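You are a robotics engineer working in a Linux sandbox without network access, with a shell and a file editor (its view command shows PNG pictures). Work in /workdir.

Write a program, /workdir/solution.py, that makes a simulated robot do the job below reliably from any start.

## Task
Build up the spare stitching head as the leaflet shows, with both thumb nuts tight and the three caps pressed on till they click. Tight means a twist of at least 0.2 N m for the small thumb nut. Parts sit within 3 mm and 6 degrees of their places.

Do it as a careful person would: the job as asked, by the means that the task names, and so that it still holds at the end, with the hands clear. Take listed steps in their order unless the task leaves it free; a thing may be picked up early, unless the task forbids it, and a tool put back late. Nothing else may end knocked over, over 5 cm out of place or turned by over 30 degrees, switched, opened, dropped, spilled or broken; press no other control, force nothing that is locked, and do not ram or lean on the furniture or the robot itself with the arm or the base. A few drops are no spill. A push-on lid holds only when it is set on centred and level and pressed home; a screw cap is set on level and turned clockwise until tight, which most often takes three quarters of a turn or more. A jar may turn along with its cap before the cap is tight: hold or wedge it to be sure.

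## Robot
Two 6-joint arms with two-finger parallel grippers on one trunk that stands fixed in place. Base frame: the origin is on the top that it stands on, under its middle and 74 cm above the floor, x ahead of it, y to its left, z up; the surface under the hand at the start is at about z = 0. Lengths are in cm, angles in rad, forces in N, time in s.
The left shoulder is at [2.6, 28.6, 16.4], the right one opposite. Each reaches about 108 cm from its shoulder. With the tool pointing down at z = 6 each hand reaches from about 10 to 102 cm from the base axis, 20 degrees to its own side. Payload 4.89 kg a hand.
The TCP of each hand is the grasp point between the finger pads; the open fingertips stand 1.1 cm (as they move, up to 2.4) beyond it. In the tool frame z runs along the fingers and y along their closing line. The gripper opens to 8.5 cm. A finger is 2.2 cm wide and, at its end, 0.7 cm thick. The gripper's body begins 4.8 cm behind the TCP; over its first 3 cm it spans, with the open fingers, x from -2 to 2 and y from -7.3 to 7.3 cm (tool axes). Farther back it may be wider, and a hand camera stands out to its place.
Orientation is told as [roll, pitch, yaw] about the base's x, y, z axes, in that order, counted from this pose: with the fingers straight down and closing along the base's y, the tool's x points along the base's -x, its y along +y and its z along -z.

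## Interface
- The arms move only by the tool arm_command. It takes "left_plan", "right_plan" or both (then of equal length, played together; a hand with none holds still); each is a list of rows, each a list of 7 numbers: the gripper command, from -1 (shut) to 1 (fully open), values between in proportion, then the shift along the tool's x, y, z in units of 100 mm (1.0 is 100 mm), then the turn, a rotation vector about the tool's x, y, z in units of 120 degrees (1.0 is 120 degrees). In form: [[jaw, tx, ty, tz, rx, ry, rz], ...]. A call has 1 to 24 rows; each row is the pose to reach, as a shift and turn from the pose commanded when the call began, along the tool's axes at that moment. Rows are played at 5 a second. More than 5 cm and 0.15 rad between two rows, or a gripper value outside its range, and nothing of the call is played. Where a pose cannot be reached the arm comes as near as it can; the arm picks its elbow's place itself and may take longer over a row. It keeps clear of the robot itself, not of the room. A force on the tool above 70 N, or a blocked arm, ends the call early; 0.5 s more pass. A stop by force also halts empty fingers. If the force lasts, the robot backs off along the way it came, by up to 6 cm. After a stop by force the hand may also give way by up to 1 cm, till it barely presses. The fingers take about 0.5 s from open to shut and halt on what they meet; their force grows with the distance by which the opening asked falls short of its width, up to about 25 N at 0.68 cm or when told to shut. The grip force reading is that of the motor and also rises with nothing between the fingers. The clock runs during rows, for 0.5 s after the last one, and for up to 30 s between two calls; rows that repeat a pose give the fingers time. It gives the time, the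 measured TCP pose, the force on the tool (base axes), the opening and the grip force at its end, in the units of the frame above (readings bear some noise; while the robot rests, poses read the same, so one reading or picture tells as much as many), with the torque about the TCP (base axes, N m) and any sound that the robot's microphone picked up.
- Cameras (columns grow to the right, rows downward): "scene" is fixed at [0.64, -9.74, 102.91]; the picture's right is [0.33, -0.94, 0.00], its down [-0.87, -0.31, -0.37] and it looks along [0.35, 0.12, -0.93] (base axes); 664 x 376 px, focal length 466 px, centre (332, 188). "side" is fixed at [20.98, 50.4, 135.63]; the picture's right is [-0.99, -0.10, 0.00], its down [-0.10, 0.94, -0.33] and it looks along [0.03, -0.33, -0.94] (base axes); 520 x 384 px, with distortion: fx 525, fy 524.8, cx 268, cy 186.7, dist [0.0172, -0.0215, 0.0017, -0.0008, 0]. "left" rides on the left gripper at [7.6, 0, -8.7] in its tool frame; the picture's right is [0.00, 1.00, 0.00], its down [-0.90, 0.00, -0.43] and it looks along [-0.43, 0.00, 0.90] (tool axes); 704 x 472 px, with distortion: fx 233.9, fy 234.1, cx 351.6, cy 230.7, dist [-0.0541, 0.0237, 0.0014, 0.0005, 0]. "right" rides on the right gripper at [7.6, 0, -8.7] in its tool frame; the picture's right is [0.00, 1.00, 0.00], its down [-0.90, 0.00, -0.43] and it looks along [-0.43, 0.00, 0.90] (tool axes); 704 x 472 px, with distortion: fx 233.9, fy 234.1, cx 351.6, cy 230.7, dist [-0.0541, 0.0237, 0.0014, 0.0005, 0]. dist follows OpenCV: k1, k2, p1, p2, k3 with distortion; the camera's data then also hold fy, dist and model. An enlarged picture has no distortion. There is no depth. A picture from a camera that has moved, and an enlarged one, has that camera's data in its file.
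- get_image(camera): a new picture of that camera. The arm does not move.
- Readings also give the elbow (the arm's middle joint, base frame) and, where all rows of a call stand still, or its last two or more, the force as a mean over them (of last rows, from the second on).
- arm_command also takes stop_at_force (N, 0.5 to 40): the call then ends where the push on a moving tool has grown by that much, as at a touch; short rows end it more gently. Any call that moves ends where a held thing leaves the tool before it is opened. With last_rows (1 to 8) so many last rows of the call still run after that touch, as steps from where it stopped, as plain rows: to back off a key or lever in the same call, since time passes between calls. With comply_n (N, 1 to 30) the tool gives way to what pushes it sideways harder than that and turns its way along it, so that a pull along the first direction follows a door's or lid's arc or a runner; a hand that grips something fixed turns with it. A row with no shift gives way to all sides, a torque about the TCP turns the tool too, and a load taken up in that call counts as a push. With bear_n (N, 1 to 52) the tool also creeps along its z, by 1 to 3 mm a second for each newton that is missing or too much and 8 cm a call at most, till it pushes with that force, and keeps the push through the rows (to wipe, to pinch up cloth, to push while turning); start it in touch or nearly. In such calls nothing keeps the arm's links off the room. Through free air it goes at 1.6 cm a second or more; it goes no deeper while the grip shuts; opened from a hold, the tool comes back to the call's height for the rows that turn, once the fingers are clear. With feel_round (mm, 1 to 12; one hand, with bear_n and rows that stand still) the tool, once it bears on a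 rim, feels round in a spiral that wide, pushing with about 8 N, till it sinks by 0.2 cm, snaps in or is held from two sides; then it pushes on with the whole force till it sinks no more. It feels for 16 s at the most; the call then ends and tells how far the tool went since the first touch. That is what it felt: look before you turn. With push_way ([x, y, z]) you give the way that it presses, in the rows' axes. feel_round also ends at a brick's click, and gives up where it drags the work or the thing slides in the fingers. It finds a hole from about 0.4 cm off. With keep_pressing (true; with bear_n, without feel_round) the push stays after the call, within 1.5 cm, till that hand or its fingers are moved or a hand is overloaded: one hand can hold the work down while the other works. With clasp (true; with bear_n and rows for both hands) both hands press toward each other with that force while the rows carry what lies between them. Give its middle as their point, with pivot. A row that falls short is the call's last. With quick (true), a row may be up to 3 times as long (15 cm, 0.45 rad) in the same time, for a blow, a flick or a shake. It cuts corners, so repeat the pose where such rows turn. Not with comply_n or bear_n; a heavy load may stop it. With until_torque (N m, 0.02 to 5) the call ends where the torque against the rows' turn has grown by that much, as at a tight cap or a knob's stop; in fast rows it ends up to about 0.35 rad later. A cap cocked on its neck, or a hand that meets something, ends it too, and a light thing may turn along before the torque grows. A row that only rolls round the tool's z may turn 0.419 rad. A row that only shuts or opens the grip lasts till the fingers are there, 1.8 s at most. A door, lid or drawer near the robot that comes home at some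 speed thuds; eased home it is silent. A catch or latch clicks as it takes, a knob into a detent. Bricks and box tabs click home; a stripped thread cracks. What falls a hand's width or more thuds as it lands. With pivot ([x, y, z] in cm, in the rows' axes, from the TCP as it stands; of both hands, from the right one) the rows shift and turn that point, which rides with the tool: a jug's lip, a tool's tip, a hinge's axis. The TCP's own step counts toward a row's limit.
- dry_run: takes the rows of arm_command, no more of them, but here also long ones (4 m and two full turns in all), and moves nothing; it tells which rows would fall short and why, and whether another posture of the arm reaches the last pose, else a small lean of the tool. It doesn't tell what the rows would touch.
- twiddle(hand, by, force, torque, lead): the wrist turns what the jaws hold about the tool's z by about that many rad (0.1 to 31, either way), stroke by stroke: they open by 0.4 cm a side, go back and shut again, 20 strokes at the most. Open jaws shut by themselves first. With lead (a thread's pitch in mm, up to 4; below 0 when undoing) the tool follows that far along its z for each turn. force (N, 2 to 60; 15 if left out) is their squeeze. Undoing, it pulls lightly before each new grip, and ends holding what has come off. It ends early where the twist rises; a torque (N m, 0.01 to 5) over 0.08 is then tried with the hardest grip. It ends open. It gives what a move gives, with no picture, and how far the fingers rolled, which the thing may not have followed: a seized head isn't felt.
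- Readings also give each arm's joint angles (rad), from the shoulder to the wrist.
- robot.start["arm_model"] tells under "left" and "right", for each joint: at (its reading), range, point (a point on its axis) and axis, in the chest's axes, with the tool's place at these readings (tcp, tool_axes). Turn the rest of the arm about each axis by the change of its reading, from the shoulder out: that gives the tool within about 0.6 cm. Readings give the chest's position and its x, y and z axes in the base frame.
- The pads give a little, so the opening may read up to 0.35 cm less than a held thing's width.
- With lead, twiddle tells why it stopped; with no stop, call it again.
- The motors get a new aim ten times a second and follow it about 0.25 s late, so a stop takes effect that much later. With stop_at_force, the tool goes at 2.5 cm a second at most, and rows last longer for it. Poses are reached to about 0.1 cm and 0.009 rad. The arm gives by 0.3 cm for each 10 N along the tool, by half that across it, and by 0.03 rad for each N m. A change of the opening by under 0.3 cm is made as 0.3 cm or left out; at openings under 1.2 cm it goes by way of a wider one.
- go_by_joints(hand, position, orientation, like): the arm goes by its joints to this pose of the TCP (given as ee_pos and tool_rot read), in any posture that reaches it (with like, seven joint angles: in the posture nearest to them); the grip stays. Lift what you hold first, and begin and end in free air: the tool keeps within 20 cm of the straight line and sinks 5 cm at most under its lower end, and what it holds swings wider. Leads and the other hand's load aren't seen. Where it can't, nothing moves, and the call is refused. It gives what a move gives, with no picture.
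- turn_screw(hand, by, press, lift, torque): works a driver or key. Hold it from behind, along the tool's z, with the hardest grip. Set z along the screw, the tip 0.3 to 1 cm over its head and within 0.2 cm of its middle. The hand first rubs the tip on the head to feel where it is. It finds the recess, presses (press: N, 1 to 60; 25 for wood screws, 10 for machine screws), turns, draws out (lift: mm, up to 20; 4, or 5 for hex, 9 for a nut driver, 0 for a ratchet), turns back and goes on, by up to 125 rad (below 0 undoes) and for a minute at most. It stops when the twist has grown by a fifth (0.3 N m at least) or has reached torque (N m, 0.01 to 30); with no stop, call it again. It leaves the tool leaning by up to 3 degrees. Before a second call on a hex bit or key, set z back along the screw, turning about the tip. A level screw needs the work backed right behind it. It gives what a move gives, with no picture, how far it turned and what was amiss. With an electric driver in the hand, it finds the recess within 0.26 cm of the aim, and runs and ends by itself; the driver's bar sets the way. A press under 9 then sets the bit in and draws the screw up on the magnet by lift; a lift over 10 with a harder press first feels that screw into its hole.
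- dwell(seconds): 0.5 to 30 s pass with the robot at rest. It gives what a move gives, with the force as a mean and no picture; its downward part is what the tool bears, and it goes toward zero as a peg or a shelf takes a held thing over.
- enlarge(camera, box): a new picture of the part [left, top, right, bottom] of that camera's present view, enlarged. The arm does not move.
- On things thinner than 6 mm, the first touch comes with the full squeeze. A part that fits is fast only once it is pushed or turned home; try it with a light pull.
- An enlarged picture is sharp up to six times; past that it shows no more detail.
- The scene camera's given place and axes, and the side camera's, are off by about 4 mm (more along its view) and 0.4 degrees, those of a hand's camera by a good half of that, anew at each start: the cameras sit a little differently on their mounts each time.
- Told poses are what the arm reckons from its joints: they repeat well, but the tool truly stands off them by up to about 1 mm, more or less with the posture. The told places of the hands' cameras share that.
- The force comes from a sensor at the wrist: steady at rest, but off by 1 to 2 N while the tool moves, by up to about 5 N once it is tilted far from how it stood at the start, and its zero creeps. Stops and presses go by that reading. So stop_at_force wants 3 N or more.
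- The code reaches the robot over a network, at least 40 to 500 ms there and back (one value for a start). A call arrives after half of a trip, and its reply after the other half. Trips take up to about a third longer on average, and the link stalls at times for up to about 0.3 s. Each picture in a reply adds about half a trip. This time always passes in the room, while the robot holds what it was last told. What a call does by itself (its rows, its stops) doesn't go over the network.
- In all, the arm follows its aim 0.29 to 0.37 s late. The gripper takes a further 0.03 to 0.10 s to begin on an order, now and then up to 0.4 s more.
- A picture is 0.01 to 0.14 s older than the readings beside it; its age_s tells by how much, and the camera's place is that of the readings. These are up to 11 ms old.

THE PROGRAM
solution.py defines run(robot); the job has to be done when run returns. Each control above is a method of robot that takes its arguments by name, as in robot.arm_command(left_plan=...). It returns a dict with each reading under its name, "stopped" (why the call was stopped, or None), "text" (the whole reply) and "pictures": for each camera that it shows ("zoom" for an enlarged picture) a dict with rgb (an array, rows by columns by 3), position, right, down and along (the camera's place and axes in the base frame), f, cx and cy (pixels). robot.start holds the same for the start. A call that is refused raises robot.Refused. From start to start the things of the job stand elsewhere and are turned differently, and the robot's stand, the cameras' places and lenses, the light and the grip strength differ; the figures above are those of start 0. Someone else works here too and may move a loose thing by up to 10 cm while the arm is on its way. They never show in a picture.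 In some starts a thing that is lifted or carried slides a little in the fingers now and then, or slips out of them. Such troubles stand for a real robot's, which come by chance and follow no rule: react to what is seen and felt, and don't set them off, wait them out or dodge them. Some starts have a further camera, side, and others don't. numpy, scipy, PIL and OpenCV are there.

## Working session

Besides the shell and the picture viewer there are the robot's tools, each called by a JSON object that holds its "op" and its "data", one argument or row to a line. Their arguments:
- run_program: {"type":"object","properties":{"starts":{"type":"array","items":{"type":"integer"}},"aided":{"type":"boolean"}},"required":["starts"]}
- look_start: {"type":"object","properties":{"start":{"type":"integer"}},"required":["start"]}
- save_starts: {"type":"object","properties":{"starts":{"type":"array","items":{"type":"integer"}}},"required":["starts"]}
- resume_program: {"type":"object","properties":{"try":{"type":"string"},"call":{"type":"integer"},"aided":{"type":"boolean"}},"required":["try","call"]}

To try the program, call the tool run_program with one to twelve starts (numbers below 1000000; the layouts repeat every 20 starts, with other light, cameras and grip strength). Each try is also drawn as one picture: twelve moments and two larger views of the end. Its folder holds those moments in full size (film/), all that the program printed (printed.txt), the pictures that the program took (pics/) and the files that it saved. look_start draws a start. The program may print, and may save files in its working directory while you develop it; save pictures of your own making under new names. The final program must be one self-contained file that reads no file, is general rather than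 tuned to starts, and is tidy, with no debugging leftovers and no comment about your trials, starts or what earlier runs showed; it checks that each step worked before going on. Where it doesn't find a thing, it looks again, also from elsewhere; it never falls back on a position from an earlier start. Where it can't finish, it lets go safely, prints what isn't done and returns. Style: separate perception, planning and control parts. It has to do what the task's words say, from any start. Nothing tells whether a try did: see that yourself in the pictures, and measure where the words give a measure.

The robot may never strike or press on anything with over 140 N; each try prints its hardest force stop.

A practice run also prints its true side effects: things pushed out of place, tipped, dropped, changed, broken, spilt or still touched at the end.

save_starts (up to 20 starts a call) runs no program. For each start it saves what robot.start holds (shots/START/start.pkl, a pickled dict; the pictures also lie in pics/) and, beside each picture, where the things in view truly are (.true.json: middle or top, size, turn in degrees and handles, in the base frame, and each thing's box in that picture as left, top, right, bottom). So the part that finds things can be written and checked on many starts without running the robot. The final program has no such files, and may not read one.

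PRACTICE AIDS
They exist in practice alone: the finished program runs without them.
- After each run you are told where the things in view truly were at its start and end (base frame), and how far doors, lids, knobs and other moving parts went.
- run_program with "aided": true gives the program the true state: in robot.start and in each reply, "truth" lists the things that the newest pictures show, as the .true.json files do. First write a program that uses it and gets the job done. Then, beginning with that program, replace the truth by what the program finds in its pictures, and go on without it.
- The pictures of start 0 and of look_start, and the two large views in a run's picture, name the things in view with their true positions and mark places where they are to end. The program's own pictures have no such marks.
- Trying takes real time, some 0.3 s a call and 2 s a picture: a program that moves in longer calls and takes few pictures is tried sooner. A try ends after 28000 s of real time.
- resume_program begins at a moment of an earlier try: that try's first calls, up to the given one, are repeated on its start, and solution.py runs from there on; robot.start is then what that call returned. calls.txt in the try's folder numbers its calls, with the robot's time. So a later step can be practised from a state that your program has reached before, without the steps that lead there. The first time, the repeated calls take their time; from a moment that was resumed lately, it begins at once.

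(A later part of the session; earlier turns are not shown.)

```bash
cd /workdir; cat exp/stress.py; cat src/c_models.py
```

```text
exec(open('/workdir/exp/lib.py').read())
from multiprocessing import Pool
import collections;cv2.setNumThreads(0)
start=pickle.load(open('/workdir/shots/15/start.pkl','rb'))
tops=pk('021_start215','0681_survey')[0]
s=scene_of(tops,14);s.update_parts(tops);s.loose=[]
full=dict(s.fitted)
arms={side:Arm(start,side) for side in('left','right')}
def settle(k,axes,xy):
    f=k.posed(np.array([*xy,4.0]),axes);pts=apply(f,k.shape.skin(0.1))
    g=np.where(on_board(s.board,pts),BOARD_TOP,0.0)
    return shifted(f,-(pts[:,2]-g).min()*UP)
def one(seed):
    r=np.random.default_rng(seed)
    k=[WIRE_ROLLER,FEED_ROLLER,ROLLER_CAP,NUT,SWIVEL][r.integers(5)]
    n=next(i for i,st in enumerate(LEAFLET_STEPS) if st.kind is k);st=LEAFLET_STEPS[n]
    s.fitted={a:a.seat for a in LEAFLET_STEPS[:n]}
    edge=['front','rear','rearleaf','right'][r.integers(4)]
    bx,by=s.board[:2,3]
    p,out={'front':((bx-16,r.uniform(-25,30)),(-1,0)),'rear':((bx+16,r.uniform(-27,-5)),(1,0)),'rearleaf':((bx+16,r.uniform(0,35)),(1,0)),'right':((r.uniform(24,50),by-42),(0,-1))}[edge]
    out=np.array([*out,0.]);p=np.array([*p,0.]);mode=['flat','down','side','lean','leandown'][r.integers(5)]
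    if edge=='rearleaf': out=-out;p=p+out*r.uniform(0,1.5)
    if mode.startswith('lean'):
        if k.width<2 or edge=='rearleaf': return None
        ang=math.asin(min(1,1.2/(k.width*r.uniform(.6,.95))));axes=turn(np.cross(UP,out)*ang)@turn_y(np.pi*(mode=='leandown'))
        best=None
        for d in np.arange(-1,3,.05):
            f=settle(k,axes,(p+out*d)[:2])
            if apply(f,k.skin)[:,2].min()<0.03: break
    else:
        axes=turn_z(r.uniform(0,7))@turn_y({'flat':0,'down':np.pi,'side':np.pi/2}[mode])
        ext=((k.skin-k.centre)@axes.T@-out).max()
        f=settle(k,axes,(p+out*(ext+0.03+r.uniform(0,1)**2))[:2])
    if k.flips and f[2,2]<-.1: f=k.posed(apply(f,k.centre),f[:3,:3]@turn([np.pi,0,0]))
    part=Part(k,f);s.loose=[part];t=time.process_time();res='NONE'
    for side in arms:
        pl=Planner(s,arms[side],lambda t:True)
        try:
            if pl.plan_fitting(st,part): res='fit'
            else: res='move%.0f'%pl.plan_moving(part)[1][2]
            break
        except OutOfReach: pass
    return k.name,edge,mode,res,time.process_time()-t,part.centre,f[:3,2],seed
with Pool(2) as p: R=list(filter(None,p.map(one,eval(sys.argv[1]),1)))
print(len(R),collections.Counter(x[3] for x in R),'time',np.percentile([x[4] for x in R],[50,90,100]))
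for x in sorted((x for x in R if x[3]=='NONE'),key=lambda x:x[:3]): print(*x[:3],*x[5:])


# ======================================================================================
# Models: the gripper, the head's body and its parts (origin in the middle of the foot)
# ======================================================================================

MAX_OPENING = 8.53
CAMERA_PLACE = (7.6, 0.0, -8.7)
BOARD_TOP = 1.2
BOARD_SIZE = (32.0, 84.0)
DECK = 3.0
LEAFLET_HEIGHT, LEAFLET_LEAN = 30.5, 0.55
STUDS = [(-11.0, 4.0), (-11.0, -4.0)]
FEED_PINS = [(6.0, 1.75), (6.0, -1.75)]
WIRE_PINS = [(12.2, -0.9), (10.2, 0.9), (14.2, 0.9)]
SHAFT = (0.7, 0.0)
CRANK_HOLE = (-0.75, 0.0)
CRANK_PIN = (0.95, 0.0)
DRIVER_PIN = (4.12, 0.0)


def finger_reach(gap):
    """How far the fingertips stand beyond the TCP at this opening."""
    return math.sqrt(5.75 ** 2 - (3.7 - (MAX_OPENING - gap) / 2) ** 2) - 3.32


def gripper_shape(gap):
    """Fingers, linkage and palm in the tool frame."""
    tip, pad = finger_reach(gap), gap / 2
    shape = Shape()
    for inner, outer, half, z0, z1 in ((pad, pad + 0.75, 1.1, tip - 1.4, tip),
                                       (pad, pad + 1.5, 1.1, tip - 3.75, tip - 1.4),
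                                       (pad, pad + 3.2, 1.4, -4.8, tip - 3.3),
                                       (min(pad, 1.0), pad + 1.6, 2.0, -4.8, tip - 3.9)):
        shape.box(-half, half, inner, outer, z0, z1).box(-half, half, -outer, -inner, z0, z1)
    span = 6.4 + 0.9 * gap / MAX_OPENING
    return shape.box(-2.0, 2.0, -span, span, -7.8, -4.8).cylinder(0, 0, 4.2, -20.0, -6.3)


@functools.cache
def gripper_points(gap):
    """Points on the gripper and its camera, close together on the fingers."""
    fine, coarse = gripper_shape(gap).skin(0.38), gripper_shape(gap).box(4.0, 9.7, -1.7, 1.7, -11.8, -8.0).skin(1.3)
    return np.vstack([fine[fine[:, 2] > -1.0], coarse[coarse[:, 2] <= -1.0]])


def body_shape():
    shape = Shape()
    shape.boxes += BLOCK.boxes
    for x0, x1, y0, y1 in ((-15.1, -2.95, 1.675, 2.66), (-15.1, -2.95, -2.66, -1.675),
                           (-15.1, -14.6, -1.7, 1.7), (-3.45, -2.95, -1.7, 1.7)):
        shape.box(x0, x1, y0, y1, 3.0, 3.53, top=0, sides=0, foot=0)
    shape.rectangle(-15.09, -2.95, -2.655, 2.655, 3.53, 0.5).rectangle(-14.585, -3.445, -1.675, 1.675, 3.53, 0.5)
    shape.rectangle(-1.5, 3.5, -4.8, -3.4, 3.0)
    for x, y in STUDS:
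        shape.cylinder(x, y, 0.8, 3.0, 5.25, foot=0).cylinder(x, y, 0.295, 5.25, 7.5, top=0, foot=0)
        shape.circle(x, y, 0.2, 7.6).circle(-5.0, 1.1 * y, 0.51, 3.04).circle(14.3, 1.1 * y, 0.51, 3.04)
    for x, y in FEED_PINS:
        shape.cylinder(x, y, 0.9, 3.0, 3.6, foot=0).cylinder(x, y, 0.4, 3.6, 5.7, top=0, foot=0).circle(x, y, 0.3, 5.82)
    for x, y in WIRE_PINS:
        shape.cylinder(x, y, 0.5, 3.0, 3.3, foot=0).cylinder(x, y, 0.25, 3.3, 4.7, top=0, foot=0)
        shape.circle(x, y, 0.145, 4.8)
    return shape.cylinder(*SHAFT, 1.1, 3.0, 4.0, foot=0).box(0.325, 1.075, -0.375, 0.375, 4.0, 5.12, top=0.5, foot=0)


def with_pin(shape, at, z0, z1):
    return shape.cylinder(*at, 0.3, z0, z1 - 0.1, top=0, foot=0).circle(*at, 0.2, z1)


def ring_shape(radius, height, bore, bevel=0.0):
    shape = Shape().cylinder(0, 0, radius, 0, height, top=0, foot=0)
    shape.circle(0, 0, radius, bevel, 0.5).circle(0, 0, radius - bevel, height).circle(0, 0, bore, height)
    if bevel:
        shape.circle(0, 0, radius, height - bevel, 0.3)
    return shape.circle(0, 0, bore, 0)


def cap_shape(radius, bore):
    shape = Shape().cylinder(0, 0, radius, 0, 1.0, foot=1.0).cylinder(0, 0, 0.4 * radius, 1.0, 1.17, 0, 0, 0)
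    return shape.circle(0, 0, bore, 0)


# Colours as ranges of log(red / green), log(blue / green) and log brightness, each less that of the board's wood.
COLOURS = {"wood": ((-0.09, -0.12, -0.7), (0.07, 0.09, 0.5)), "brown": ((0.03, -0.25, -1.3), (0.3, 0.06, -0.15)),
           "black": ((-0.22, 0.1, -2.5), (0.0, 0.4, -0.55)), "white": ((-0.12, 0.07, -0.45), (-0.01, 0.21, 0.7)),
           "steel": ((-0.24, 0.13, -0.8), (-0.03, 0.33, 0.6)), "red": ((0.5, -0.15, -1.7), (1.6, 0.4, 0.0)),
           "yellow": ((0.0, -1.4, -1.2), (0.3, -0.45, 0.2)), "brass": ((-0.05, -0.85, -1.0), (0.2, -0.3, 0.4)),
           "orange": ((-0.12, -0.55, -1.1), (0.6, 0.08, 0.6)), "blue": ((-0.7, 0.4, -1.3), (-0.25, 1.0, 0.4)),
           "green": ((-0.85, -0.3, -1.2), (-0.25, 0.01, 0.2)), "paper": ((-0.17, -0.3, -0.9), (0.3, 0.4, 0.8))}


@dataclass(eq=False)
class Kind:
    """One sort of part."""
    name: str
    count: int
    colour: str
    shape: Shape
    length: float        # along x, across the fingers
    width: float         # along y, between the fingers
    height: float        # without a pin
    tip: float           # how high above the foot the fingertips end
    waist: float = 0.0   # for a round part: where along its axis it is held when it has to be turned over
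    flips: bool = False  # whether it is the same upside down
    keyed: bool = False  # whether its two ends differ
    side: float = np.pi / 2  # how far a round part is tilted when it lies on its side

    def __post_init__(self):
        self.round = self.waist > 0
        self.centre = np.array([0.0, 0.0, self.height / 2])
        self.radius = self.width / 2 if self.round else math.hypot(self.length, self.width) / 2
        self.skin = self.shape.skin(0.4)

    def posed(self, centre, axes):
        return pose(centre - axes @ self.centre, axes)

    def lying(self):
        """The ways in which it can lie on a table, as turns about y: upright, on its side, upside down."""
        return [0.0] if not self.round else [0.0, self.side] if self.flips else [0.0, self.side, np.pi]

    def rest_height(self, axes):
        """How high its centre is when it touches a table in this orientation."""
        return -((self.skin - self.centre) @ axes[2]).min()


def pierced_box(length, width, height, holes=()):
    shape = Shape().box(-length / 2, length / 2, -width / 2, width / 2, 0, height)
    for x, radius in holes:
        shape.circle(x, 0, radius, height)
    return shape


BENDER = Kind("bender bar", 1, "black", Shape().box(-5.5, 5.5, -1.6, 1.6, 0, 1.4, top=0, sides=0.2, foot=0.1)
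              .rectangle(-5.47, 5.47, -1.57, 1.57, 1.4).rectangle(-5.08, 5.08, -0.73, 0.73, 1.4), 11.0, 3.2, 1.4, 0.7)
CRANK = Kind("crank arm", 1, "yellow", with_pin(pierced_box(3.68, 2.18, 1.2), CRANK_PIN, 1.2, 2.9)
             .rectangle(-1.175, -0.325, -0.425, 0.425, 1.2), 3.7, 2.2, 1.2, 0.25, keyed=True)
DRIVER = Kind("driver bar", 1, "blue", with_pin(pierced_box(9.76, 1.37, 1.75), DRIVER_PIN, 1.75, 2.9),
              9.78, 1.4, 1.75, 1.05, keyed=True)
LINK = Kind("drive link", 1, "orange", pierced_box(7.64, 1.78, 0.8, [(-2.925, 0.37), (2.925, 0.37)]),
            7.64, 1.8, 0.8, 0.12, flips=True)
PLATE = Kind("face plate", 1, "green", pierced_box(10.4, 4.4, 0.8, [(-4.0, 0.39), (4.0, 0.39), (0.0, 0.66)]),
             10.4, 4.4, 0.8, 0.12, flips=True)
WIRE_ROLLER = Kind("wire roller", 3, "white", ring_shape(0.8, 1.2, 0.29), 1.6, 1.6, 1.2, 0.22, 0.6, flips=True)
FEED_ROLLER = Kind("feed roller", 2, "steel", ring_shape(1.7, 1.4, 0.45, 0.1), 3.4, 3.4, 1.4, 0.25, 0.7, flips=True)
CRANK_CAP = Kind("crank cap", 1, "red", cap_shape(0.745, 0.33), 1.5, 1.5, 1.2, 0.25, 0.5)
ROLLER_CAP = Kind("roller cap", 2, "black", cap_shape(0.845, 0.43), 1.7, 1.7, 1.2, 0.25, 0.5)
NUT = Kind("thumb nut", 2, "brass", Shape().cylinder(0, 0, 1.288, 0.38, 1.4).cylinder(0, 0, 0.7, 0, 0.38, top=0)
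           .circle(0, 0, 0.33, 1.4, 2.0).circle(0, 0, 0.33, 0, 2.0), 2.6, 2.6, 1.4, 0.45, 0.9)
SWIVEL = Kind("wire swivel", 1, "steel", Shape().cylinder(0, 0, 0.58, 0, 0.8, top=0).cylinder(0, 0, 1.0, 0.8, 1.1)
              .cylinder(0, 0, 0.7, 1.1, 2.3, top=0, foot=0.3).circle(0, 0, 0.6, 2.4), 1.4, 1.4, 2.4, 1.3, 2.15,
              side=1.78)
HOLDER = Kind("swivel's holder", 1, "brown", pierced_box(2.8, 2.8, 0.9, [(0.0, 0.66)]), 2.8, 2.8, 0.9, 0.0)
KINDS = [BENDER, CRANK, DRIVER, LINK, PLATE, WIRE_ROLLER, FEED_ROLLER, CRANK_CAP, ROLLER_CAP, NUT, SWIVEL, HOLDER]
BLOCK = pierced_box(31.0, 11.0, DECK)
BODY = body_shape()
BOARD = pierced_box(*BOARD_SIZE, BOARD_TOP)
TABLE = Shape().box(-200, 200, -200, 200, -10, 0)
SHOULDERS = Shape().cylinder(6, 42, 8.5, 0, 26).cylinder(6, -42, 8.5, 0, 26)
ROBOT = copy.deepcopy(SHOULDERS).cylinder(0, 0, 5.8, 0, 14).box(0, 7.5, -3, 3, 6, 14).box(-8, 2, -3, 3, 0, 50)


@dataclass(eq=False)
class Part:
    """A part where it was last seen."""
    kind: Kind
    frame: np.ndarray
    score: float = 0.0
    beyond: set = field(default_factory=set)  # the hands that found no way to it

    @property
    def centre(self):
        return apply(self.frame, self.kind.centre)

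    @property
    def solid(self):
        return self.kind.shape, self.frame


@dataclass(eq=False)
class Step:
    """One part's place on the body."""
    kind: Kind
    seat: np.ndarray     # its pose in the body's frame
    missed: float        # the least height above the seat at which it stops when it misses its pin or pocket
    loose: float = 0.0   # the height above the seat at which it stops until it is pressed or screwed home
    finish: str = ""


LEAFLET_STEPS = [
    Step(BENDER, pose([-9.02, 0, DECK]), 0.53),
    Step(CRANK, pose([SHAFT[0], SHAFT[1] - CRANK_HOLE[0], 4.0], turn_z(np.pi / 2)), 1.05),
    Step(DRIVER, pose([-9.05, 0, 3.43]), 0.95),
    Step(LINK, pose([-2.1, 0.85, 5.2], turn_z(0.295)), 1.1),
    *(Step(WIRE_ROLLER, pose([*pin, 3.3]), 1.5) for pin in WIRE_PINS),
    *(Step(FEED_ROLLER, pose([*pin, 3.6]), 2.2) for pin in FEED_PINS),
    *(Step(ROLLER_CAP, pose([*pin, 5.03]), 0.77, 0.15, "press") for pin in FEED_PINS),
    Step(CRANK_CAP, pose([SHAFT[0], 1.7, 6.03]), 0.77, 0.15, "press"),
    Step(PLATE, pose([STUDS[0][0], 0, 5.25], turn_z(np.pi / 2)), 2.3),
    *(Step(NUT, pose([*stud, 6.05]), 1.5, 0.62, "screw") for stud in STUDS),
    Step(SWIVEL, pose([STUDS[0][0], 0, 5.25]), 0.8)]


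def placed(fitted, body):
    """The fitted parts, whose poses are kept in the body's frame, as solids: pairs of a shape and its pose."""
    return [(step.kind.shape, body @ frame) for step, frame in fitted.items()]
```

```bash
cd /workdir; cat src/i_job.py
```

```text
# ======================================================================================
# Control: the job
# ======================================================================================

SURVEY_PLACES = {"right": [(45, -24), (19, -17), (31, 6)], "left": [(19, 20), (45, 8), (47, 38), (31, 38)]}
SURVEY_SHIFTS = [(0, 0), (-4, -7), (2, 7), (-7, 2)]
ATTEMPTS = 16  # for each step; turning a part over takes up to three of them
JAMS = 2       # attempts at a step that may end at the robot's force limit
NUT_PITCH = 1.0
NUT_TORQUES = (0.3, 0.3, 0.3, 0.3, 0.27, 0.27, 0.25, 0.25)  # a weak grip slips before it reaches the higher ones


class Assembler:
    """Carries out the leaflet's steps with one hand at a time, while the other is parked overhead."""

    def __init__(self, robot):
        self.scene, readings = Scene(), dict(robot.start)
        self.hands = [Hand(robot, side, readings, self.scene) for side in ("right", "left")]
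        self.hand = None
        self.part = self.held = None
        self.surveys, self.stale = 0, True

    # ---- the two arms ----

    def hands_in_turn(self):
        return sorted(self.hands, key=lambda hand: hand is not self.hand)

    def rest(self):
        """Bring both hands up and to their own sides, the lower one first."""
        for hand in sorted(self.hands, key=lambda hand: hand.aim[2, 3]):
            if hand.aim[2, 3] < 20:
                hand.travel(hand.arm.stance(0.4, 47, 20))
            hand.gap = MAX_OPENING
            via = [hand.arm.stance(0.45, 47, 42)] if hand.aim[2, 3] > 55 else []
            hand.go(*via, hand.arm.stance(0.1, 47, 42))
        self.hand = None

    def use(self, hand):
        if hand is not self.hand:
            self.rest()
            for other in self.hands:
                if other is not hand:
                    other.go(other.arm.stance(0.45, 47, 42), other.arm.stance(1.05, 37, 64))
            self.hand = hand

    def hand_for(self, part, step):
        """The hand that has the part and its seat best within reach; the one at work if that will do."""
        places = part.centre[:2], self.scene.seat_of(step)[:2, 3]

        def strain(hand):
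            spans = [math.dist(place, hand.arm.base[:2]) for place in places]
            return sum(max(0, 29 - span, span - 84) for span in spans) + (hand is not self.hand)

        hands = [hand for hand in self.hands if hand.calibrated and hand not in part.beyond]
        if not hands:
            raise Trouble(f"neither hand can get at the {part.kind.name}")
        return min(hands, key=strain)

    # ---- looking ----

    def survey(self):
        """Look over the whole table from high up, each time from somewhat different places."""
        shift, views = SURVEY_SHIFTS[self.surveys % len(SURVEY_SHIFTS)], {}
        self.surveys += 1
        for hand in self.hands_in_turn():
            self.use(hand)
            views[hand] = hand.look_down(np.array(SURVEY_PLACES[hand.side], float) + shift)
        self.scene.update_setting([top for hand in views for top in hand.top_views(views[hand])])
        for hand in self.hands_in_turn():
            if not hand.calibrated:
                self.use(hand)
                self.calibrate(hand)
        self.scene.update_parts([top for hand in views for top in hand.top_views(views[hand])])
        self.stale = False

    def calibrate(self, hand):
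        """Find how the camera sits on the hand, by looking at the body with the wrist turned four ways."""
        scene, views = self.scene, []
        for roll, along in ((-2.2, 0), (-0.7, 5), (0.8, -5), (2.3, 0)):
            point = apply(scene.body, [along, 0, DECK])
            heading = hand.arm.wrist(tool_pose(point, 0))[1]
            try:
                hand.travel(tool_pose([*point[:2], 15], heading + roll))
            except OutOfReach:
                continue
            views.append(hand.look_at(point, 2.0))
        if len(views) >= 3:
            agreement, body, mount = calibrate(views, scene.body, placed(scene.fitted, scene.body))
            if agreement < 0.6:
                raise Trouble("the body is not where it was seen")
            scene.body, hand.mount, hand.calibrated = body, mount, True

    def close_views(self, kind, point):
        return self.hand.look_twice(point, 3.2 if kind.radius > 3 else 5.0)

    def relocate(self, part):
        """Measure a loose part's pose from close by."""
        hand, scene = self.hand, self.scene
        hand.gap = 6.0
        views = self.close_views(part.kind, part.centre)
        found = locate(part.kind, part.frame, views, hand.wood, scene.assembly(), scene.floor())
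        if found.score < 0.38:
            scene.mistaken.append(part)
            raise Trouble(f"the {part.kind.name} is not where it was seen")
        part.frame = found.frame

    def check_grip(self, width):
        if self.hand.opening < min(width - 0.5, 0.75 * width):
            raise Trouble(f"the {self.part.kind.name} has left the fingers")

    def check_body(self, point, in_hand=()):
        """Measure the body's pose anew, from over this point of it."""
        scene, view = self.scene, self.hand.look_at(point, 2.0)
        body, borne = measure_body(scene.body, view, [*placed(scene.fitted, scene.body), *in_hand])
        if borne < 0.55:
            raise Trouble("the body is not where it was seen")
        scene.body = body

    def check_hold(self, width):
        """Make sure that the part is still in the fingers, and see how it sits there."""
        hand, kind = self.hand, self.part.kind
        self.check_grip(width)
        view = hand.look_at(apply(hand.pose @ self.held, kind.centre), 2.2 if kind.radius > 3 else 4.5)
        held, borne = measure_hold(kind, self.held, view)
        if borne < 0.45:
            raise Trouble(f"the {kind.name} does not sit in the fingers as it should")
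        self.held = held
        self.part.frame = hand.pose @ held

    # ---- handling ----

    def pick(self, part, grip):
        hand, name = self.hand, part.kind.name
        hand.gap = grip.gap
        hand.travel(grip.tool)
        self.scene.tried.append(grip.tool)
        hand.sink(grip.tool, 1.2)
        miss = (inverse(grip.tool) @ hand.pose)[:3, 3]
        if np.linalg.norm(miss) > 0.4:
            raise Trouble(f"the fingers met something on the way to the {name}")
        hand.set_gap(0.0)
        if hand.overloaded or not -0.4 < hand.opening - grip.width < 0.25 or not hand.tug():
            hand.set_gap(grip.gap)
            raise Trouble(f"the fingers did not get the {name} up")
        self.part, self.held = part, pose(-miss * [1, 0, 1]) @ inverse(grip.tool) @ part.frame
        hand.rise()
        self.check_grip(grip.width)
        self.scene.tried.clear()

    def let_go(self, gap):
        self.part.frame = self.hand.pose @ self.held
        self.hand.set_gap(gap)
        self.part = self.held = None

    def put_down(self, width, axis):
        """Lay the held part on a free spot, with its axis in the given direction."""
        hand, part = self.hand, self.part
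        grip = hand.planner().laying(part, self.held, width, axis)
        if grip is None:
            raise Trouble(f"there is no room to put the {part.kind.name} down")
        hand.travel(grip.tool)
        hand.sink(shifted(grip.tool, -0.3 * UP), 1.2)
        self.let_go(grip.gap)
        hand.rise()
        part.frame[2, 3] += BOARD_TOP + part.kind.rest_height(part.frame[:3, :3]) - part.centre[2]
        part.beyond.clear()

    def insert(self, step, width):
        """Bring the held part over its seat, take aim there and lower it, feeling for the way if it stops short."""
        hand, scene, part, planner = self.hand, self.scene, self.part, self.hand.planner()
        for _ in range(4):
            for looks in range(4):
                grip = planner.seating(step, part, self.held, width)
                if grip is None:
                    raise Trouble(f"the {part.kind.name} cannot go on as it is held")
                far, turned = apart(above(grip.tool), hand.aim)
                if looks and far < 0.4 and turned < 0.03:
                    break
                hand.travel(grip.tool)
                self.check_hold(width)
                self.check_body(scene.seat_of(step)[:3, 3], [part.solid])
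            home = scene.seat_of(step)[2, 3] + step.loose
            hand.go(above(grip.tool))
            hand.sink(shifted(grip.tool, -0.45 * UP), step.missed + 1.1)
            for _ in range(3):
                before = self.foot_height()
                if before > home + 0.17:
                    hand.feel_round()
                if self.foot_height() > before - 0.2:
                    break
            part.frame, proud = hand.pose @ self.held, self.foot_height() - home
            if -0.6 < proud < min(0.45, (step.missed - step.loose) / 2) and hand.opening > 0.75 * width:
                return grip.gap
            hand.rise()
        raise Trouble(f"the {part.kind.name} does not go on")

    def foot_height(self):
        return (self.hand.pose @ self.held)[2, 3]

    def press_cap(self, step):
        """Press on the cap with the shut fingertips, harder each time, until it clicks."""
        hand = self.hand
        top = self.scene.seat_of(step)[:3, 3] + (step.kind.height + step.loose + finger_reach(0.0)) * UP
        touch = tool_pose(top, yaw_and_lean(hand.aim)[0])
        hand.go(shifted(hand.aim, 2.0 * UP), shifted(touch, 1.0 * UP), step=1.5)
        hand.set_gap(0.0)
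        for force in (25, 38, 50):
            hand.sink(shifted(touch, -0.6 * UP), 2.0)
            hand.press(force)
            if hand.snapped:
                return
        raise Trouble(f"the {step.kind.name} did not click")

    def tighten_nut(self, step):
        """Spin the nut down its stud until the twist shows that it is tight."""
        hand, seat = self.hand, self.scene.seat_of(step)[:3, 3]
        grasp = seat + (step.kind.tip + finger_reach(step.kind.width)) * UP
        start = tool_pose(grasp + step.loose * UP, yaw_and_lean(hand.aim)[0])
        far, turned = apart(start, hand.pose)
        if far > 0.22 or turned > 0.02:
            hand.set_gap(step.kind.width + 0.8)
            hand.go(start, step=0.3)
        for torque in NUT_TORQUES:
            said = hand.twiddle(by=16, force=15, torque=torque, lead=NUT_PITCH)["stopped"] or ""
            reached = re.search(r"about ([\d.]+) N m", said)
            if "torque asked" in said or reached and float(reached[1]) >= torque - 0.04:
                return
            if hand.pose[2, 3] < grasp[2] - 0.2:
                hand.go(pose([*hand.aim[:2, 3], grasp[2] + 0.1], hand.aim[:3, :3]))
        raise Trouble("the thumb nut did not get tight")

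    def inspect(self, step, part):
        """Look whether the part sits in its seat, and if so count it as fitted."""
        hand, scene, kind = self.hand, self.scene, step.kind
        seat = scene.seat_of(step)
        if not kind.keyed and seat[:3, 0] @ part.frame[:3, 0] < 0:
            seat = seat @ pose(axes=turn_z(np.pi))
        hand.gap = 6.0
        views, others = self.close_views(kind, apply(seat, kind.centre)), scene.assembly()
        frame = scan(kind.shape, seat, views, lattice(0.3, 0.3, 0.2, 0.05), others)[0]
        frame = fit(kind.shape, frame, views, [0.2, 0.2, 0.2, 0.03, 0.03, 0.05], (0.1, 0.07, 0.05, 0.03), others)
        off = inverse(seat) @ frame
        rise = np.abs(apply(off, kind.skin) - kind.skin)[:, 2].max()
        seated = math.hypot(*off[:2, 3]) < 0.3 and rise < 0.28 and tilt_of(off) < 0.1
        if likeness(kind, frame, views, hand.wood, others) > 0.36 and seated:
            top = apply(off, [0, 0, kind.height])
            scene.loose.remove(part)
            scene.fitted[step] = inverse(scene.body) @ seat @ pose([*top[:2], 0], turn_z(yaw_of(off)))
            print(f"the {kind.name} is in its place")
        else:
            print(f"the {kind.name} does not sit right yet")

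    # ---- the steps ----

    def attempt(self, step):
        """Take one part a stage further: onto its seat, or else to a better place and the better way up."""
        scene = self.scene
        if self.stale:
            self.survey()
        parts = [part for part in scene.loose if part.kind is step.kind]
        if not parts:
            raise Trouble(f"no {step.kind.name} was found")
        part = min(parts, key=lambda part: (len(part.beyond), math.dist(part.centre, scene.seat_of(step)[:3, 3])))
        hand = self.hand_for(part, step)
        self.use(hand)
        try:
            self.relocate(part)
            planner = hand.planner()
            grip = planner.plan_fitting(step, part)
            grip, axis = (grip, None) if grip else planner.plan_moving(part)
        except OutOfReach:
            part.beyond.add(hand)
            return
        self.pick(part, grip)
        if axis is not None:
            self.part.frame = hand.pose @ self.held
            self.put_down(grip.width, axis)
            return
        hand.snapped = False
        gap = self.insert(step, grip.width)
        if step.finish == "screw":
            self.tighten_nut(step)
        self.let_go(max(gap, hand.gap))
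        if step.finish == "press" and not hand.snapped:
            self.press_cap(step)
        hand.rise()
        self.inspect(step, part)

    def recover(self):
        """Get the working hand empty and clear."""
        hand = self.hand
        if hand is None:
            return
        try:
            if self.part and hand.gap == 0 and hand.opening > 0.5:
                hand.rise()
                self.part.frame = hand.pose @ self.held
                axis = self.part.frame[:3, 2]
                resting = UP * np.sign(axis[2]) if abs(axis[2]) > 0.7 else unit(axis * [1, 1, 0])
                self.put_down(round(hand.opening, 1), resting)
        except Trouble as trouble:
            print(trouble)
            hand.sink(pose([*hand.aim[:2, 3], 2.5], hand.aim[:3, :3]), 0.5)
        self.part = self.held = None
        hand.set_gap(min(hand.opening + 0.8, MAX_OPENING))
        hand.rise()

    def review(self, step):
        """Look at a fitted part again; it counts as loose unless it is still in its seat."""
        scene = self.scene
        part = Part(step.kind, scene.body @ scene.fitted[step])
        self.use(self.hand_for(part, step))
        self.hand.travel(self.hand.planner().viewpoint(part.centre, self.hand.aim))
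        self.check_body(part.centre)
        del scene.fitted[step]
        scene.loose.append(part)
        self.inspect(step, part)

    def carry_out(self, step):
        """Work at the step until its part is fitted or proves to be jammed; tells whether it is fitted."""
        jams = 0
        for _ in range(ATTEMPTS):
            if step in self.scene.fitted or jams == JAMS:
                break
            for hand in self.hands:
                hand.overloaded = False
            if not try_to(self.attempt, step):
                self.stale = True
                try_to(self.recover)
            jams += any(hand.overloaded for hand in self.hands)
        return step in self.scene.fitted

    def build(self):
        """Take the steps in their order, then make sure of the wire rollers, which nothing holds on their pins."""
        for step in [*LEAFLET_STEPS, *(step for step in LEAFLET_STEPS if step.kind is WIRE_ROLLER)]:
            if step in self.scene.fitted:
                try_to(self.review, step)
            if not self.carry_out(step):
                return


def try_to(action, *arguments):
    """Run the action and report any trouble; tells whether there was none."""
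    try:
        action(*arguments)
    except Trouble as trouble:
        print(trouble)
        return False
    return True


def run(robot):
    assembler = Assembler(robot)
    assembler.build()
    try_to(assembler.rest)
    missing = [step.kind.name for step in LEAFLET_STEPS if step not in assembler.scene.fitted]
    print(f"not done: {', '.join(missing)}" if missing else "the stitching head is built up")
```

```bash
cd /workdir; cat src/h_control.py; cat src/a_head.py; cat exp/dbg.py
```

```text
# ======================================================================================
# Control: one arm
# ======================================================================================

GIVE = 0.035  # cm that the arm yields along the tool for each newton


class Hand:
    """One arm with its gripper and camera, moved by absolute poses of the TCP."""

    def __init__(self, robot, side, readings, scene):
        self.robot, self.side, self.readings, self.scene = robot, side, readings, scene
        self.arm = Arm(robot.start, side)
        self.mount, self.calibrated, self.wood = np.eye(4), False, None
        self.lens = robot.start["pictures"][side]
        self.camera = inverse(self.pose) @ self.view(self.lens).told
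        self.aim, self.gap = self.pose, MAX_OPENING
        self.snapped = self.overloaded = False

    def read(self, name):
        return np.array(self.readings[f"{self.side}_{name}"], float)

    @property
    def pose(self):
        return pose(self.read("ee_pos"), Rotation.from_euler("xyz", self.read("tool_rot")).as_matrix() @ TOOL_DOWN)

    @property
    def opening(self):
        return float(self.read("opening"))

    def note(self, reply):
        """Keep the newest readings and sounds, and correct the estimate of the commanded pose by the measured one."""
        self.readings.update({key: value for key, value in reply.items() if key.startswith(("left_", "right_"))})
        for sound in re.findall("snap|click|pop", " ".join(re.findall("heard:.*", reply["text"]))):
            self.snapped = sound != "pop"
        self.overloaded |= "passed its limit" in (reply["stopped"] or "")
        far, turned = apart(self.aim, self.pose)
        share = 1.0 if reply["stopped"] or far > 0.3 or turned > 0.02 else 0.3
        lag = inverse(self.aim) @ self.pose
        self.aim = self.aim @ pose(share * lag[:3, 3], turn(share * turn_of(lag[:3, :3])))
        return reply

    def rows(self, poses):
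        jaw = float(np.clip(2 * self.gap / MAX_OPENING - 1, -1, 1))
        rows, swing = [], np.zeros(3)
        for step in inverse(self.aim) @ np.array(poses):
            short = turn_of(step[:3, :3])
            swing = min(short, short - 2 * np.pi * unit(short), key=lambda way: math.dist(way, swing))
            rows.append([jaw, *map(float, step[:3, 3] / 10), *map(float, swing / (2 * np.pi / 3))])
        return rows

    def play(self, poses, **options):
        """Go through the poses, in as many calls as it takes; gives the last reply."""
        while True:
            count = 1
            while count < min(len(poses), 24) and apart(self.aim, poses[count])[1] < 2.6:
                count += 1
            try:
                reply = self.robot.arm_command(**{f"{self.side}_plan": self.rows(poses[:count])}, **options)
            except self.robot.Refused as refusal:
                raise Trouble(f"a move was refused: {refusal}") from refusal
            goal, poses = poses[count - 1], poses[count:]
            self.aim = goal
            self.note(reply)
            if reply["stopped"] or not poses or apart(self.pose, goal)[0] > 1.5:
                return reply
            poses = line(self.aim, poses[0], 4.0) + poses[1:]

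    def go(self, *waypoints, step=3.5):
        """Move through free air and come to rest."""
        for route in (waypoints, waypoints[-1:]):
            poses = self.arm.route(self.aim, route, step)
            reply = self.play(poses + poses[-1:])
            far, turned = apart(self.pose, waypoints[-1])
            if far < 0.25 and turned < 0.01 or reply["stopped"] or far > 2.5:
                break
        if reply["stopped"] or far > 0.6 or turned > 0.03:
            raise Trouble(f"the {self.side} hand did not get there: {reply['stopped'] or 'out of reach'}")

    def way_to(self, goal):
        """Waypoints over everything on the table to above the goal, if both the scene and the robot allow them."""
        for detour in ([], [self.arm.stance(0.5, 48, 20)]):
            waypoints = [above(self.aim), *detour, above(goal)]
            poses = self.arm.route(self.aim, [*waypoints, goal], 4.0)
            picks = [poses[i] for i in np.unique(np.linspace(0, len(poses) - 1, 22).round().astype(int))]
            if all(self.scene.admits(self.arm, tool) for tool in picks[2:]):
                try:
                    if "fall short" not in self.robot.dry_run(**{f"{self.side}_plan": self.rows(picks)})["text"]:
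                        return waypoints
                except self.robot.Refused:
                    pass
        return None

    def planner(self):
        return Planner(self.scene, self.arm, lambda tool: self.way_to(tool) is not None)

    def travel(self, goal):
        waypoints = self.way_to(goal)
        if waypoints is None:
            raise OutOfReach(f"the {self.side} hand has no clear way there")
        self.go(*waypoints, step=3.0)

    def tug(self):
        """Lift a little, ready to stop at a resistance; tells whether the hand came up freely."""
        return not self.play(line(self.aim, shifted(self.aim, 0.8 * UP), 0.3), stop_at_force=25)["stopped"]

    def rise(self):
        self.go(shifted(self.aim, 0.8 * UP), above(shifted(self.aim, 0.8 * UP)), step=2.0)

    def sink(self, goal, slow_from):
        """Go straight down to the goal, slowly over the last stretch; tells whether something stopped the hand."""
        poses = line(self.aim, goal, 0.14)
        if self.aim[2, 3] > goal[2, 3] + slow_from:
            turning_point = shifted(goal, slow_from * UP)
            poses = line(self.aim, turning_point, 0.5) + line(turning_point, goal, 0.14)
        return bool(self.play(poses + poses[-1:], stop_at_force=5)["stopped"])

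    def feel_round(self):
        self.play([self.aim] * 3, bear_n=10, feel_round=3.5)
        self.aim = self.pose

    def press(self, force):
        """Bear down with this force for a moment, then ease off."""
        reply = self.play([self.aim] * 14, bear_n=force)
        bottom = self.aim = self.pose
        if not reply["stopped"]:
            self.aim = shifted(bottom, -GIVE * force * UP)
        self.play(line(self.aim, shifted(bottom, 0.3 * UP), 0.5) + [shifted(bottom, 0.3 * UP)])

    def twiddle(self, **options):
        try:
            reply = self.note(self.robot.twiddle(hand=self.side, **options))
        except self.robot.Refused as refusal:
            raise Trouble(f"turning was refused: {refusal}") from refusal
        self.aim, self.gap = self.pose, self.opening
        return reply

    def set_gap(self, gap):
        self.gap = gap
        self.play([self.aim] * 4)

    def view(self, picture):
        return View(picture, self.mount, self.pose, self.opening)

    def look_at(self, point, zoom):
        """An enlarged picture with the point as near to its middle as can be."""
        x, y, z = apply(inverse(self.pose @ self.camera @ self.mount), point)
        ray = np.array([x, y]) / max(z, 1.0)
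        ray *= 1 + self.lens["dist"][0] * min(ray @ ray, 1.0)
        pixel = ray * self.lens["f"] + [self.lens["cx"], self.lens["cy"]]
        size = np.array(self.lens["rgb"].shape[1::-1])
        corner = np.clip(pixel - size / zoom / 2, 0, size - size / zoom)
        box = [int(value) for value in (*corner, *(corner + size / zoom))]
        return self.view(self.robot.enlarge(camera=self.side, box=box)["pictures"]["zoom"])

    def look_twice(self, point, zoom):
        """Close views of the point from two directions."""
        views, planner = [], self.planner()
        for _ in range(2):
            self.travel(planner.viewpoint(point, self.aim, views[0].eye if views else None))
            views.append(self.look_at(point, zoom))
        return views

    def look_down(self, places):
        """Views from high above those of the places that can be reached, with the camera looking straight down."""
        self.gap, views = MAX_OPENING, []
        for x, y in places:
            try:
                self.travel(tool_pose([x + 3.2, y, 42], 0.0, (0.0, 0.44)))
            except OutOfReach:
                continue
            views.append(self.look_at([x, y, BOARD_TOP], 2.8))
        return views

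    def top_views(self, views):
        """The views redrawn on the board's plane, by what is now known of this camera's place and colour cast."""
        for view in views:
            view.camera = view.told @ self.mount
        tops = [TopView(view) for view in views]
        if tops and self.wood is None:
            self.wood = np.median([top.wood for top in tops], axis=0)
        for top in tops:
            top.wood = self.wood
        return tops
"""Builds up the spare stitching head with a two-armed robot and its hand cameras.

Perception fits edge models of the parts to pictures, planning picks grips and routes that are clear
of everything seen, and control carries out the leaflet's steps, checking each before the next.
"""

import copy
import functools
import math
import re
from dataclasses import dataclass, field

import cv2
import numpy as np
from scipy.ndimage import binary_fill_holes
from scipy.spatial.transform import Rotation


class Trouble(Exception):
    """Something did not work; the caller looks again and tries anew."""


class OutOfReach(Trouble):
    """This hand has no clear way to do it."""


import pickle,time,builtins,traceback
np.set_printoptions(precision=2,suppress=True,linewidth=170)
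_log=open('log.txt','w');_rec=[];_st={'calls':0,'t':0,'truth':None,'t0':time.time()}
def _L(*a): builtins.print(f"[{_st['calls']:4d}]",*a,file=_log,flush=True)
def print(*a):
    ok=str(a[0]).endswith('is in its place');_L('>> fitted' if ok else '>>',*a)
    if not ok: builtins.print(f"[{_st['calls']}]",str(a[0])[:150])
class _Robot:
    def __init__(s,r): s.r=r;s.start=r.start;s.Refused=r.Refused
    def __getattr__(s,n):
        def f(**k):
            _st['calls']+=1;d=getattr(s.r,n)(**k)
            x=[l for l in d['text'].splitlines() if not l.startswith(("stops so far",'left_','right_','chest','time','right joints','left joints','every row'))]
            if n=='dry_run':
                if 'fall short' in d['text']: _L('   dry',d['text'][:150].replace('\n',' '))
            elif n not in('enlarge','get_image') and x: _L('  ',n,{a:b for a,b in k.items() if 'plan' not in a},' | '.join(x).replace("the force on the tool changed by as much as was asked; the commanded pose now lies on the row's line, as far along as the tool got",'FORCE').replace('; the commanded pose is now the measured one','')[:230])
            return d
        return f
def _slim(o):
    if isinstance(o,View):
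        v=copy.copy(o);v.smoothed={};v.gripper=None;d=dict(v.__dict__);d['gap']=o.gripper.boxes[0][0][1]*2;return ('View',d)
    if isinstance(o,TopView): return ('Top',_slim(o.view),o.wood)
    if isinstance(o,Kind): return ('Kind',o.name)
    if isinstance(o,Shape): return ('Shape',next((k.name for k in KINDS if k.shape is o),'body'))
    if isinstance(o,(list,tuple)): return [_slim(x) for x in o]
    return o if isinstance(o,(np.ndarray,float,int,str)) else None
def _dump(name,args): pickle.dump(_slim(args),open(f"{_st['calls']:04d}_{name}.pkl",'wb'))
def _wrap(name,show):
    f=globals()[name]
    def g(*a,**k):
        r=f(*a,**k);_dump(name,a);_L('  ',name,*show(r,*a));return r
    globals()[name]=g
_d=lambda r:np.degrees(turn_of(r))
_wrap('locate',lambda r,k,g,*a:(k.name,r.centre,'moved',r.centre-apply(g,k.centre),'tilt',round(np.degrees(tilt_of(r.frame))),'score',round(r.score,2)))
_wrap('measure_hold',lambda r,k,h,v:(apply(r[0],k.centre)-apply(h,k.centre),_d(r[0][:3,:3]@h[:3,:3].T),round(r[1],2)))
_wrap('measure_body',lambda r,b,*a:(r[0][:3,3]-b[:3,3],round(r[1],2)))
_cal=calibrate
def calibrate(*a):
    _dump('calibrate',a);r=_cal(*a);_L('   calibrate',round(r[0],2),r[1][:3,3],r[2][:3,3],_d(r[2][:3,:3]));return r
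def _meth(cls,name,show,before=None):
    f=getattr(cls,name)
    def g(s,*a,**k):
        if before: before(s,*a)
        r=f(s,*a,**k);_L(*show(r,s,*a));return r
    setattr(cls,name,g)
_meth(Scene,'update_setting',lambda r,s,t:('setting',s.board[:2,3],s.body[:3,3],round(support(BODY,s.body,[max((top.view for top in t), key=lambda view: view.outline(BODY, s.body, spacing=0.5)[3].sum())],placed(s.fitted,s.body))[0],2)),lambda s,t:_dump('setting',[t]))
_meth(Scene,'update_parts',lambda r,s,t:('survey body',s.body[:3,3],round(np.degrees(yaw_of(s.body))),'leaf',[(f[:2,3],np.array(sh.boxes[0])[:,1]) for sh,f in s.leaflet],'\n'+'; '.join(f'{p.kind.name} {p.centre[0]:.1f},{p.centre[1]:.1f} {p.score:.2f} t{np.degrees(tilt_of(p.frame)):.0f}' for p in sorted(s.loose,key=lambda p:p.kind.name))),lambda s,t:_dump('survey',[t]))
_meth(Assembler,'pick',lambda r,s,p,g:('  picked',s.hand.side,'gap',round(g.gap,1),'cost',round(g.cost,2),'lean',round(np.degrees(np.arccos(min(1,-g.tool[2,2])))),'op',s.hand.opening,'F',s.hand.read('grip_force'),'held',apply(s.held,p.kind.centre)))
_meth(Assembler,'insert',lambda r,s,st,w:('  inserted',(inverse(s.scene.seat_of(st))@s.hand.pose@s.held)[:3,3]))
_meth(Assembler,'put_down',lambda r,s,w,a:('  put down',s.hand.pose[:2,3],a))
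_meth(Hand,'press',lambda r,s,F:('  pressed',F,s.pose[:3,3],s.snapped))
_lk=likeness
def likeness(k,f,views,*a):
    r=_lk(k,f,views,*a);_st['lk']=(r,f,views,k,a);return r
def _insp(r,s,st,p):
    v,f,views,k,a=_st['lk'];_dump('inspect',[k,f,views,*a])
    return '  inspect',st.kind.name,(inverse(s.scene.seat_of(st))@f)[:3,3],round(np.degrees(tilt_of(f)),1),round(v,2),round(time.time()-_st['t0'])
_meth(Assembler,'inspect',_insp)
_run=run
def run(robot):
    try: _run(_Robot(robot))
    except Exception: _L(traceback.format_exc());raise
```

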